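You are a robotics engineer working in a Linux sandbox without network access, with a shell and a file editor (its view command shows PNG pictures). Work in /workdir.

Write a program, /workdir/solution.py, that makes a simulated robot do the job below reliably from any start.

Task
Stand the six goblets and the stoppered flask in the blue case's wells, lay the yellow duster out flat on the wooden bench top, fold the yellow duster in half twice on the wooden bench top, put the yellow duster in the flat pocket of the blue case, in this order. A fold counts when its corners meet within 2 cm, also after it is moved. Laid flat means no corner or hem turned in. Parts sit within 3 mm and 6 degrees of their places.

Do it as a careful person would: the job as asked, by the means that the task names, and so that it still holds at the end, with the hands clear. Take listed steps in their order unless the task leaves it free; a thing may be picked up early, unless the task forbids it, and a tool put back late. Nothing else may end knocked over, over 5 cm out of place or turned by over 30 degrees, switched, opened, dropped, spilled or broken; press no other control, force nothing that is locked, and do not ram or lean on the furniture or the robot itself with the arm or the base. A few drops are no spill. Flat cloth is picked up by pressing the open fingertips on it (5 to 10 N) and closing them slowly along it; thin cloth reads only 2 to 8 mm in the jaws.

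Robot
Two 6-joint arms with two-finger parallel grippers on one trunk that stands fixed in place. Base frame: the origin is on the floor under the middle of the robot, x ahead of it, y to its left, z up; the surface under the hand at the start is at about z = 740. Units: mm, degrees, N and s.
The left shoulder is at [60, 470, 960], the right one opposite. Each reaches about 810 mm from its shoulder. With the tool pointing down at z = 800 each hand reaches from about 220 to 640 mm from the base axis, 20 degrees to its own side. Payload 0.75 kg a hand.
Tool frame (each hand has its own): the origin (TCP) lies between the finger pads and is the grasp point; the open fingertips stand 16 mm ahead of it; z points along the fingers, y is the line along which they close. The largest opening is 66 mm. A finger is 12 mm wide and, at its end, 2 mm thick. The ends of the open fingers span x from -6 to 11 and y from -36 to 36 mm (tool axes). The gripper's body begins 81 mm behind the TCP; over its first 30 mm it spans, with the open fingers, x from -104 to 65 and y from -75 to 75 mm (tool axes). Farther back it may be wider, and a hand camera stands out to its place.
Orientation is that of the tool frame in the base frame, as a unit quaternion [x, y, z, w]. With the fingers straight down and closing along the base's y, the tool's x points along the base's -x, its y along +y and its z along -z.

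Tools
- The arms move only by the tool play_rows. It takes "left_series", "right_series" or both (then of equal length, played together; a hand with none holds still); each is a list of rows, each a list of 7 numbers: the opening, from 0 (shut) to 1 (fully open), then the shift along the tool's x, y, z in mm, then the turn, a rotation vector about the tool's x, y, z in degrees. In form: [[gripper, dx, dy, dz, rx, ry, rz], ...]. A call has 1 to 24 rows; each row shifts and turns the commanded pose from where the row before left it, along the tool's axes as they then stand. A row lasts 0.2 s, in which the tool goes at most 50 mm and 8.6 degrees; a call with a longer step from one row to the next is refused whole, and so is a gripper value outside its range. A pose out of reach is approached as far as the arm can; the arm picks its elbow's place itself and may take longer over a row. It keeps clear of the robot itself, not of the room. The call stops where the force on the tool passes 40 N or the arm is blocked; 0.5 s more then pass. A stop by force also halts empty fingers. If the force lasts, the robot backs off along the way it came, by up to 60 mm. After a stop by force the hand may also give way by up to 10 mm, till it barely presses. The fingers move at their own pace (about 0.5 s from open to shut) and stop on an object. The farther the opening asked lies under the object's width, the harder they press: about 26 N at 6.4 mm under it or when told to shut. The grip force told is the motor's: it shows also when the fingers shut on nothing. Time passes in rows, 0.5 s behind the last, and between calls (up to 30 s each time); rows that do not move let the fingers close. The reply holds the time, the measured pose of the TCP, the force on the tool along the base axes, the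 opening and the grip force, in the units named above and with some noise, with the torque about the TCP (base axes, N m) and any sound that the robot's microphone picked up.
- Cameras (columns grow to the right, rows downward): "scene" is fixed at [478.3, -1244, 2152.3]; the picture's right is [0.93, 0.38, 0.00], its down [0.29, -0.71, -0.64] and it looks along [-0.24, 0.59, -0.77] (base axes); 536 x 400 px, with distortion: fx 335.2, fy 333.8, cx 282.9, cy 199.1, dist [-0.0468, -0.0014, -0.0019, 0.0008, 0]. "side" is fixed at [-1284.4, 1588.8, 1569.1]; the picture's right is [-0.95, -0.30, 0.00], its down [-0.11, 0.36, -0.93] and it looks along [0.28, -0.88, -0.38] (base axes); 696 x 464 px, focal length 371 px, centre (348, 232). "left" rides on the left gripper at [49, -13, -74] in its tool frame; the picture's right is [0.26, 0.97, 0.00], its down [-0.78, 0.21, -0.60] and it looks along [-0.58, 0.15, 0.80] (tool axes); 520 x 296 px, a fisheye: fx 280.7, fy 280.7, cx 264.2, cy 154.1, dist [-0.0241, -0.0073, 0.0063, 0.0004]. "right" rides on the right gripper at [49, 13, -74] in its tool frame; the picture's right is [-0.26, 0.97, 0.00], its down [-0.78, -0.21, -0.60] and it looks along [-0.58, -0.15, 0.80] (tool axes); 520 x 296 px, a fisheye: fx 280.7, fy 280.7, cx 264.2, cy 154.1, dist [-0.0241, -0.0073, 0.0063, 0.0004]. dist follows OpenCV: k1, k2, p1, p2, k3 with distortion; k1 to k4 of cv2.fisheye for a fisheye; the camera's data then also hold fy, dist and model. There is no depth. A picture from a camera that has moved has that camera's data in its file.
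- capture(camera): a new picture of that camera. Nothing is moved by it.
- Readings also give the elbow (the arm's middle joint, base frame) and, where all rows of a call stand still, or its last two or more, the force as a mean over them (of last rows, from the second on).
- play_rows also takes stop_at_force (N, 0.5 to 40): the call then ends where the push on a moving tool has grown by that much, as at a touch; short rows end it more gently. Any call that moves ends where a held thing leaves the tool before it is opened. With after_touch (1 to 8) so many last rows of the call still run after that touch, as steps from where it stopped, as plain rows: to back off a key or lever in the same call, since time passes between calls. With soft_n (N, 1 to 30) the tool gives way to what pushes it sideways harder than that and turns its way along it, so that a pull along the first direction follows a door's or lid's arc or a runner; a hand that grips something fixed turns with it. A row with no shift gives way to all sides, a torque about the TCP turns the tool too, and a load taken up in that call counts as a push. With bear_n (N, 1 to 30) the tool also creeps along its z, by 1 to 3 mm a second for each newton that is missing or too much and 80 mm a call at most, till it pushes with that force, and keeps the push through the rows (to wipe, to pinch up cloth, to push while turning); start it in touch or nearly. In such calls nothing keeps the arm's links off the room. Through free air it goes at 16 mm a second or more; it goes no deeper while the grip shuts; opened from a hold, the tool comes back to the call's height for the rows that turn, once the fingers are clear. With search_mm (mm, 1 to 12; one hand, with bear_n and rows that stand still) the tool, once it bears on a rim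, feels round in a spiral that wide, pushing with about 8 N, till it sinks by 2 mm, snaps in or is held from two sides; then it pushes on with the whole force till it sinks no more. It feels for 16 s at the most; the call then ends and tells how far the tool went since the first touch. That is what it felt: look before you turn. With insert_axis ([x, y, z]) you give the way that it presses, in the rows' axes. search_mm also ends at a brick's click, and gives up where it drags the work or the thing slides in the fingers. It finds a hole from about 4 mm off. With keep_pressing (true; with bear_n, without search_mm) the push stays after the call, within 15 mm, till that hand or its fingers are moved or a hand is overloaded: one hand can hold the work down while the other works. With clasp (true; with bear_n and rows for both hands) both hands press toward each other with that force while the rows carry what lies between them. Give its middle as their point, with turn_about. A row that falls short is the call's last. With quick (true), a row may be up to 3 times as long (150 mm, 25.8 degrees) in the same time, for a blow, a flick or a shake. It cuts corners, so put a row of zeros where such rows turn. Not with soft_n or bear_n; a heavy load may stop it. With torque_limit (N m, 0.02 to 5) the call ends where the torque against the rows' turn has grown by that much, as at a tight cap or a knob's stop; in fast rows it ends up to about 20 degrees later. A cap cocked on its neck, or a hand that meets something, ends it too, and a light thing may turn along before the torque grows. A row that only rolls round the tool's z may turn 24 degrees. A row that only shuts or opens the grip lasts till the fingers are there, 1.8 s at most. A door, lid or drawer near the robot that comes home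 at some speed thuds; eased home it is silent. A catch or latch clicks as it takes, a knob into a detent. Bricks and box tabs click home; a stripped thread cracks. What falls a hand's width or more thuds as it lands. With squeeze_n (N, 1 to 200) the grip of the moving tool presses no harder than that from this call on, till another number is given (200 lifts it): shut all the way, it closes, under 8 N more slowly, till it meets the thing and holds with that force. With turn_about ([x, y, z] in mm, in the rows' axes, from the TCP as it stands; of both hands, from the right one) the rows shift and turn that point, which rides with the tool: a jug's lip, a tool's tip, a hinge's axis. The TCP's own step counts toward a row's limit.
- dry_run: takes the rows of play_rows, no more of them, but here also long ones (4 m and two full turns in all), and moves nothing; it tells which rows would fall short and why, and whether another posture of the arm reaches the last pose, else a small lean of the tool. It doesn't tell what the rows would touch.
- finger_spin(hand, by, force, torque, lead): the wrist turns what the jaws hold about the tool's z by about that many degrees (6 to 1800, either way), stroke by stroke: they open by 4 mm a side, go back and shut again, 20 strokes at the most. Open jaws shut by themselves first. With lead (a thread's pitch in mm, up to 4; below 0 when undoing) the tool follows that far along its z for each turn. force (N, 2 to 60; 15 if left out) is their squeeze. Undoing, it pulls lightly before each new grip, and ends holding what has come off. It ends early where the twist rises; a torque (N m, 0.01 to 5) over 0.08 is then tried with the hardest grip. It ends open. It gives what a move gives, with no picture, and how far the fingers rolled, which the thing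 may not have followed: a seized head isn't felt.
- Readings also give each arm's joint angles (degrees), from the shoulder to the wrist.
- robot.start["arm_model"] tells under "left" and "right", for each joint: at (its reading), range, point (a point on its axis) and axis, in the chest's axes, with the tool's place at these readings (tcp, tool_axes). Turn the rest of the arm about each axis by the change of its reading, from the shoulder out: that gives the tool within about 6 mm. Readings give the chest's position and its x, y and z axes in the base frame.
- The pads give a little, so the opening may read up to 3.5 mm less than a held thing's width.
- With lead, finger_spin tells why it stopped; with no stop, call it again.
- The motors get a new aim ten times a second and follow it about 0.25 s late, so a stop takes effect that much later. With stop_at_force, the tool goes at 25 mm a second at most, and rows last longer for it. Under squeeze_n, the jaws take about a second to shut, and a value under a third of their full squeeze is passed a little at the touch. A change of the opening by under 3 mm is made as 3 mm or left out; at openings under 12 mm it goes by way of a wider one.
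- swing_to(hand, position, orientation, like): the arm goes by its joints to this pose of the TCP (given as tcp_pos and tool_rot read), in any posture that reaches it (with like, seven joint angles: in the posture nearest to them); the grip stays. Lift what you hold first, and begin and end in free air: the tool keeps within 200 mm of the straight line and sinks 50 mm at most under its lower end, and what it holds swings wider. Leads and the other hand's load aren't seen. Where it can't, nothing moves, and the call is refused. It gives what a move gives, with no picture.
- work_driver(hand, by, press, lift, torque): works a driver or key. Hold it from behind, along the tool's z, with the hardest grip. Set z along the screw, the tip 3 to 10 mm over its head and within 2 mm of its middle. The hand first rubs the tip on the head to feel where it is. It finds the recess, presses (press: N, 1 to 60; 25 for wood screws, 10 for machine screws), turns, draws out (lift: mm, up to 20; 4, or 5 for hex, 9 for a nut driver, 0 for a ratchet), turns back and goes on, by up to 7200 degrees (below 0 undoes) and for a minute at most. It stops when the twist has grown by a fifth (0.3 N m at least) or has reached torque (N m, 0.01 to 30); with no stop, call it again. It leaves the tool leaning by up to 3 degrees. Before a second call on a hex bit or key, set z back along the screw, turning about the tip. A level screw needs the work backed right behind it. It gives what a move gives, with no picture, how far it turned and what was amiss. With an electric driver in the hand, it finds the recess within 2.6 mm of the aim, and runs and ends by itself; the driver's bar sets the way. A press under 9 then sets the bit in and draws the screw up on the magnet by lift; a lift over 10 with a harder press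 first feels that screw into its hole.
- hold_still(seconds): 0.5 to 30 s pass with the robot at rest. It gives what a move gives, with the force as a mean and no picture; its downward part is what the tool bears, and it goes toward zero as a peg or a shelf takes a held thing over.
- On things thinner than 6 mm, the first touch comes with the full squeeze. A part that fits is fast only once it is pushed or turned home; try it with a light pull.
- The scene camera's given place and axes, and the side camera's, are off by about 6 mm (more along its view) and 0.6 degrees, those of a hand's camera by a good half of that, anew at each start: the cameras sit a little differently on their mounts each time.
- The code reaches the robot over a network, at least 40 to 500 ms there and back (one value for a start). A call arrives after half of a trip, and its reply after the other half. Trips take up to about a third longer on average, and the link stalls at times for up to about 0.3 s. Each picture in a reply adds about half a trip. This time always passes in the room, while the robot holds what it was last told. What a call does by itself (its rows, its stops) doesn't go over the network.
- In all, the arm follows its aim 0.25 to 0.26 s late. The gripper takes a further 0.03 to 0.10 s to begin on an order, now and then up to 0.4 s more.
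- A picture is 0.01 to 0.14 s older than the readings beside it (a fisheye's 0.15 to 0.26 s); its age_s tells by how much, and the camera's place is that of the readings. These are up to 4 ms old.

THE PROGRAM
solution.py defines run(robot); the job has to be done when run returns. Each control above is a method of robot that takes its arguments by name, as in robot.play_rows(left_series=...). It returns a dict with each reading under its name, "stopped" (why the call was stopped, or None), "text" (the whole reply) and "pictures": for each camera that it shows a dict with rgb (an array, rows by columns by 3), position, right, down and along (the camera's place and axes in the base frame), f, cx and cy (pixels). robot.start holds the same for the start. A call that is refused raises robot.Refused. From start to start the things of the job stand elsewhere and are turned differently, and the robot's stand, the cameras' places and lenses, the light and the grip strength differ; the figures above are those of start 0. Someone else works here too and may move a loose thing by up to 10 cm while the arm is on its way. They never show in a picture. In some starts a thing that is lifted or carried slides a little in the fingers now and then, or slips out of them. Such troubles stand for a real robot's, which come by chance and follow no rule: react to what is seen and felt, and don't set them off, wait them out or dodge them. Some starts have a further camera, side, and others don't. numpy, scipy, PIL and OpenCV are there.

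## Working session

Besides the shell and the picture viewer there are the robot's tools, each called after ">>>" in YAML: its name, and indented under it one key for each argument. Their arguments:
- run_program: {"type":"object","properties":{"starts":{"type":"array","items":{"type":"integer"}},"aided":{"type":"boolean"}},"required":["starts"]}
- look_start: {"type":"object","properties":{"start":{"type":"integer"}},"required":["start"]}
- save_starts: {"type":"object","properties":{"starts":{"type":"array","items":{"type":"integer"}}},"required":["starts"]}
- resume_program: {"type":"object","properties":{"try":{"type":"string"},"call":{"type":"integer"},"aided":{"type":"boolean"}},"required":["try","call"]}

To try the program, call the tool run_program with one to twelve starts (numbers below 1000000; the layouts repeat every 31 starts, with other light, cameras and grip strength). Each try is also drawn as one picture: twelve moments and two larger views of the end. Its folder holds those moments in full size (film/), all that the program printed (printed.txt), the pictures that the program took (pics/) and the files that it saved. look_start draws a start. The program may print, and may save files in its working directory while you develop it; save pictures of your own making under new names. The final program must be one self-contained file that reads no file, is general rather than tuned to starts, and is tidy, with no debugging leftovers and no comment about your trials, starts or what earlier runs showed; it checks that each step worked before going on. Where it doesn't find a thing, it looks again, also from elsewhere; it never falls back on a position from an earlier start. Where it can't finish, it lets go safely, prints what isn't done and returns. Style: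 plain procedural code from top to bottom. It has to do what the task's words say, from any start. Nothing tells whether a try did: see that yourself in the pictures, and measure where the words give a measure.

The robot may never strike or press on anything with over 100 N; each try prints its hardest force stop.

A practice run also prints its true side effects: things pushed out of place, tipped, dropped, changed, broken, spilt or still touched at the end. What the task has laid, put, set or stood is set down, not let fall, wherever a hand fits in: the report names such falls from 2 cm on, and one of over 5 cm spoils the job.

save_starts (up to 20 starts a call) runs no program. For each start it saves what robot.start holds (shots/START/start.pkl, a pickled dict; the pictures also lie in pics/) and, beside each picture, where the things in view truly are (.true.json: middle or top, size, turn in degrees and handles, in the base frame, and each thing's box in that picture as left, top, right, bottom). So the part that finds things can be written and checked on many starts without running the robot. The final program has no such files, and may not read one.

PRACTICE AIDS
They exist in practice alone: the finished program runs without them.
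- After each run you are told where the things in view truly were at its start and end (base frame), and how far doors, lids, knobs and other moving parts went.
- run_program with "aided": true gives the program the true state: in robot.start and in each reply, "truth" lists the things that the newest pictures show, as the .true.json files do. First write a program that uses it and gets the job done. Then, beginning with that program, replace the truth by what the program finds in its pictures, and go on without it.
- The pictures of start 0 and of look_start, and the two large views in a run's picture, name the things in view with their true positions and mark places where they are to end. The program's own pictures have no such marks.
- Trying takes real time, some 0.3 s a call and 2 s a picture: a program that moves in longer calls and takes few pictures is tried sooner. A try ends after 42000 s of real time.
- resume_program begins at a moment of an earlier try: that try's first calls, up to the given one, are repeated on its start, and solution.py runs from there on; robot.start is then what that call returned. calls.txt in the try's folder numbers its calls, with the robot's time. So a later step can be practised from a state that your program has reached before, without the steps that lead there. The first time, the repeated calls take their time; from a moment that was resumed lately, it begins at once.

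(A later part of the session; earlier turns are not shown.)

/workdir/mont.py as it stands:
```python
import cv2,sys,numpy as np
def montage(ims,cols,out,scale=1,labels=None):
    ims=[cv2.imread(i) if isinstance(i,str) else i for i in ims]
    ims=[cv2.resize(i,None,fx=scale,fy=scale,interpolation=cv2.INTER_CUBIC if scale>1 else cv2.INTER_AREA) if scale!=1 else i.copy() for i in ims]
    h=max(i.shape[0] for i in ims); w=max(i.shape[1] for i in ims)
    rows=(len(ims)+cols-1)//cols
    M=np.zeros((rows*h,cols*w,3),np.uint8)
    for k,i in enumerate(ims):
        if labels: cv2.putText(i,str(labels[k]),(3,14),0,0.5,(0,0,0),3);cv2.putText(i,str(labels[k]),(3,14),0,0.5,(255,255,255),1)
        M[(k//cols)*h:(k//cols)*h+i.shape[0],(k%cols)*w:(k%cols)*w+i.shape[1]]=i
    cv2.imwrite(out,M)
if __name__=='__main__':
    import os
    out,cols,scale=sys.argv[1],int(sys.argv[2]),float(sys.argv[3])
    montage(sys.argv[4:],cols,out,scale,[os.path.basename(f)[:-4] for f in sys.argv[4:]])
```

>>> run_program:
  starts: [5,19]
  aided: true

```text
start 5: the program ran to its end; ended at 43 s after 30 calls; force stops 0; side effects: none; picture: runs/007_start5/film.png
truly, at the start (base frame, mm): small goblet middle [320.0, -175.0, 782.0], turned -90.0 degrees; small goblet middle [544.0, -304.0, 782.0], turned 91.0 degrees; small goblet middle [402.0, -183.0, 782.0], turned 148.0 degrees; small goblet middle [356.0, -273.0, 782.0], turned -117.0 degrees; small goblet middle [473.0, -201.0, 782.0], turned 78.0 degrees; small goblet middle [460.0, -260.0, 782.0], turned -90.0 degrees; engraved flask middle [555.0, -175.0, 805.0], turned -90.0 degrees; flask stopper middle [523.0, -251.0, 771.0], turned -90.0 degrees; yellow duster middle [470.0, 350.0, 756.0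], its own corners [[368.0, 333.0, 741.0], [398.0, 370.0, 766.0], [571.0, 409.0, 741.0], [481.0, 261.0, 741.0]], 28% lying open; wooden bench top top [630.0, 110.0, 740.0], turned 90.0 degrees; flat pocket of the blue case top [385.0, -17.0, 756.0], turned 90.0 degrees; goblet set board middle [445.0, -110.0, 753.0], turned -90.0 degrees; blue presentation case middle [445.0, -17.0, 767.0], turned -90.0 degrees
truly, at the end (base frame, mm): small goblet middle [320.0, -175.0, 782.0], turned -90.0 degrees; small goblet middle [544.0, -304.0, 782.0], turned 91.0 degrees; small goblet middle [402.0, -183.0, 782.0], turned 148.0 degrees; small goblet middle [356.0, -273.0, 782.0], turned -117.0 degrees; small goblet middle [473.0, -201.0, 782.0], turned 78.0 degrees; small goblet middle [460.0, -260.0, 782.0], turned -90.0 degrees; engraved flask middle [555.0, -175.0, 805.0], turned -90.0 degrees; flask stopper middle [523.0, -251.0, 771.0], turned -90.0 degrees; yellow duster middle [412.0, 307.0, 751.0], its own corners [[529.0, 290.0, 741.0], [514.0, 333.0, 756.0], [350.0, 334.0, 782.0], [439.0, 251.0, 750.0]], 34% lying open; wooden bench top top [630.0, 110.0, 740.0], turned 90.0 degrees; flat pocket of the blue case top [385.0, -17.0, 756.0], turned 90.0 degrees; goblet set board middle [445.0, -110.0, 753.0], turned -90.0 degrees; blue presentation case middle [445.0, -17.0, 767.0], turned -90.0 degrees; goblet set leaflet middle [754.0, -103.0, 873.0], turned -89.0 degrees
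above 7 8.1 [549.4, 394.9, 812.8] [-11.1, 0.9, 2.2] 33.0 0.1 None [] ([[368.0, 333.0, 741.0], [398.0, 370.0, 766.0], [571.0, 409.0, 741.0], [481.0, 261.0, 741.0]], 0.28)
near 8 9.4 [554.6, 394.0, 776.6] [0.7, -1.2, 3.9] 33.0 0.0 None [] ([[368.0, 333.0, 741.0], [398.0, 370.0, 766.0], [571.0, 409.0, 741.0], [481.0, 261.0, 741.0]], 0.28)
bear 12 11.7 [556.2, 393.8, 758.1] [-7.0, 0.9, 13.6] 32.9 0.2 None [] ([[368.0, 333.0, 741.0], [399.0, 371.0, 766.0], [573.0, 410.0, 741.0], [481.0, 261.0, 741.0]], 0.29)
shut 36 20.9 [557.3, 394.9, 758.0] [-3.1, 0.2, 10.2] 2.0 9.3 None [] ([[368.0, 333.0, 741.0], [399.0, 371.0, 766.0], [574.0, 406.0, 741.0], [480.0, 264.0, 741.0]], 0.27)
up 42 22.9 [543.7, 398.6, 827.9] [1.2, -0.7, -6.6] 2.0 8.9 None [] ([[368.0, 333.0, 741.0], [399.0, 370.0, 767.0], [560.0, 386.0, 750.0], [492.0, 259.0, 744.0]], 0.25)
up 50 25.5 [447.1, 301.0, 981.1] [0.3, 0.4, -5.6] 2.0 8.9 None [] ([[367.0, 340.0, 741.0], [409.0, 396.0, 751.0], [472.0, 272.0, 907.0], [449.0, 259.0, 795.0]], 0.17)
up 59 28.2 [449.5, 301.0, 1178.8] [-13.8, 5.7, -11.6] 2.0 9.1 None ['left hand out of reach, approached as far as the arm can: row 7 (row 7: joint 5 at its end (1 is at the shoulder); short by 7.0 mm and 0.0 degrees)'] ([[407.0, 320.0, 863.0], [420.0, 337.0, 930.0], [479.0, 267.0, 1111.0], [480.0, 263.0, 994.0]], 0.11)
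sw 66 31.0 [449.3, 300.9, 1179.4] [-11.7, 5.1, -9.6] 2.0 8.8 None [] ([[403.0, 321.0, 864.0], [417.0, 340.0, 931.0], [479.0, 269.0, 1111.0], [481.0, 270.0, 993.0]], 0.11)
dn 72 33.4 [595.4, 301.5, 1040.4] [1.3, -0.5, 4.2] 2.0 9.0 None [] ([[529.0, 290.0, 741.0], [576.0, 326.0, 786.0], [646.0, 278.0, 981.0], [646.0, 290.0, 855.0]], 0.12)
dn 83 36.9 [309.5, 300.4, 759.0] [5.3, 3.3, 27.6] 2.0 9.2 None [] ([[530.0, 292.0, 741.0], [515.0, 336.0, 757.0], [344.0, 308.0, 780.0], [453.0, 253.0, 758.0]], 0.32)
open 94 39.1 [306.8, 291.5, 759.1] [2.3, -5.2, 22.9] 39.3 0.0 None [] ([[530.0, 292.0, 741.0], [515.0, 336.0, 757.0], [344.0, 316.0, 780.0], [450.0, 252.0, 754.0]], 0.32)
up 99 42.0 [447.3, 300.5, 1054.7] [-16.2, 5.3, -6.4] 66.0 0.0 None [] ([[529.0, 290.0, 741.0], [514.0, 333.0, 756.0], [350.0, 334.0, 782.0], [439.0, 251.0, 750.0]], 0.34)

start 19: the program ran to its end; ended at 39 s after 30 calls; force stops 0; side effects: none; picture: runs/007_start19/film.png
truly, at the start (base frame, mm): small goblet middle [320.0, -275.0, 782.0], turned -90.0 degrees; small goblet middle [320.0, -360.0, 782.0], turned -90.0 degrees; small goblet middle [384.0, -306.0, 782.0], turned -37.0 degrees; small goblet middle [390.0, -360.0, 782.0], turned -90.0 degrees; small goblet middle [460.0, -275.0, 782.0], turned -90.0 degrees; small goblet middle [484.0, -383.0, 782.0], turned -72.0 degrees; engraved flask middle [555.0, -275.0, 805.0], turned -90.0 degrees; yellow duster middle [553.0, 290.0, 758.0], its own corners [[478.0, 210.0, 741.0], [478.0, 306.0, 748.0], [635.0, 355.0, 741.0], [568.0, 200.0, 741.0]], 28% lying open; wooden bench top top [630.0, 10.0, 740.0], turned 90.0 degrees; flat pocket of the blue case top [385.0, -117.0, 756.0], turned 90.0 degrees;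 goblet set board middle [445.0, -210.0, 753.0], turned -90.0 degrees; blue presentation case middle [445.0, -117.0, 767.0], turned -90.0 degrees
truly, at the end (base frame, mm): small goblet middle [320.0, -275.0, 782.0], turned -90.0 degrees; small goblet middle [320.0, -360.0, 782.0], turned -90.0 degrees; small goblet middle [384.0, -306.0, 782.0], turned -37.0 degrees; small goblet middle [390.0, -360.0, 782.0], turned -90.0 degrees; small goblet middle [460.0, -275.0, 782.0], turned -90.0 degrees; small goblet middle [484.0, -383.0, 782.0], turned -72.0 degrees; engraved flask middle [555.0, -275.0, 805.0], turned -90.0 degrees; yellow duster middle [554.0, 287.0, 757.0], its own corners [[477.0, 209.0, 741.0], [478.0, 301.0, 753.0], [638.0, 341.0, 741.0], [569.0, 196.0, 741.0]], 28% lying open; wooden bench top top [630.0, 10.0, 740.0], turned 90.0 degrees; flat pocket of the blue case top [385.0, -117.0, 756.0], turned 90.0 degrees; blue presentation case middle [445.0, -117.0, 767.0], turned -90.0 degrees; goblet set board middle [445.0, -210.0, 753.0], turned -90.0 degrees
above 7 8.7 [609.7, 330.1, 816.4] [3.4, -0.2, 4.8] 32.9 0.0 None [] ([[478.0, 210.0, 741.0], [478.0, 306.0, 748.0], [635.0, 355.0, 741.0], [568.0, 200.0, 741.0]], 0.28)
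near 8 10.0 [612.0, 330.0, 776.0] [1.5, -1.0, 3.7] 32.9 0.0 None [] ([[478.0, 210.0, 741.0], [478.0, 306.0, 748.0], [635.0, 355.0, 741.0], [568.0, 200.0, 741.0]], 0.29)
bear 13 12.3 [613.5, 329.8, 757.8] [-9.4, 1.7, 10.6] 32.9 0.0 None [] ([[478.0, 210.0, 741.0], [478.0, 306.0, 748.0], [639.0, 355.0, 741.0], [568.0, 200.0, 741.0]], 0.29)
shut 22 16.4 [616.4, 332.3, 756.4] [-4.5, 1.3, 9.9] 0.0 21.1 None [] ([[477.0, 209.0, 741.0], [479.0, 304.0, 753.0], [644.0, 340.0, 741.0], [569.0, 196.0, 741.0]], 0.29)
up 27 18.4 [608.7, 339.0, 820.3] [0.4, -1.5, -7.0] 0.0 21.5 None [] ([[477.0, 209.0, 741.0], [478.0, 301.0, 753.0], [638.0, 341.0, 741.0], [569.0, 196.0, 741.0]], 0.28)
up 30 21.3 [451.7, 297.9, 984.9] [12.4, -5.8, 0.5] 0.0 21.4 None [] ([[477.0, 209.0, 741.0], [478.0, 301.0, 753.0], [638.0, 341.0, 741.0], [569.0, 196.0, 741.0]], 0.28)
up 33 24.1 [449.5, 297.7, 1176.7] [-16.5, 7.2, -13.6] 0.0 20.8 None ['left hand out of reach, approached as far as the arm can: row 7 (row 7: joint 5 at its end (1 is at the shoulder); short by 7.0 mm and 0.0 degrees)'] ([[477.0, 209.0, 741.0], [478.0, 301.0, 753.0], [638.0, 341.0, 741.0], [569.0, 196.0, 741.0]], 0.28)
sw 36 27.1 [449.9, 297.5, 1177.0] [-13.5, 6.7, -11.9] 0.0 21.5 None [] ([[477.0, 209.0, 741.0], [478.0, 301.0, 753.0], [638.0, 341.0, 741.0], [569.0, 196.0, 741.0]], 0.28)
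dn 38 29.5 [596.8, 295.2, 1039.4] [2.0, -1.2, 3.7] 0.0 20.8 None [] ([[477.0, 209.0, 741.0], [478.0, 301.0, 753.0], [638.0, 341.0, 741.0], [569.0, 196.0, 741.0]], 0.28)
dn 40 33.0 [303.0, 298.7, 755.2] [3.0, 0.1, 18.8] 0.0 21.2 None [] ([[477.0, 209.0, 741.0], [478.0, 301.0, 753.0], [638.0, 341.0, 741.0], [569.0, 196.0, 741.0]], 0.28)
open 43 35.1 [300.9, 288.4, 756.1] [-0.4, -6.9, 12.1] 38.4 0.0 None [] ([[477.0, 209.0, 741.0], [478.0, 301.0, 753.0], [638.0, 341.0, 741.0], [569.0, 196.0, 741.0]], 0.28)
up 45 38.0 [446.6, 297.7, 1057.3] [-17.6, 6.7, -8.3] 66.0 0.2 None [] ([[477.0, 209.0, 741.0], [478.0, 301.0, 753.0], [638.0, 341.0, 741.0], [569.0, 196.0, 741.0]], 0.28)
```

```bash
cd /workdir; python3 mont.py v/a.png 3 1 $(ls runs/007_start5/pics/*.png | grep -v 000_ ) $(ls runs/007_start19/pics/*left.png | grep -v 000_ | head -4)
```

```text
(no output)
```

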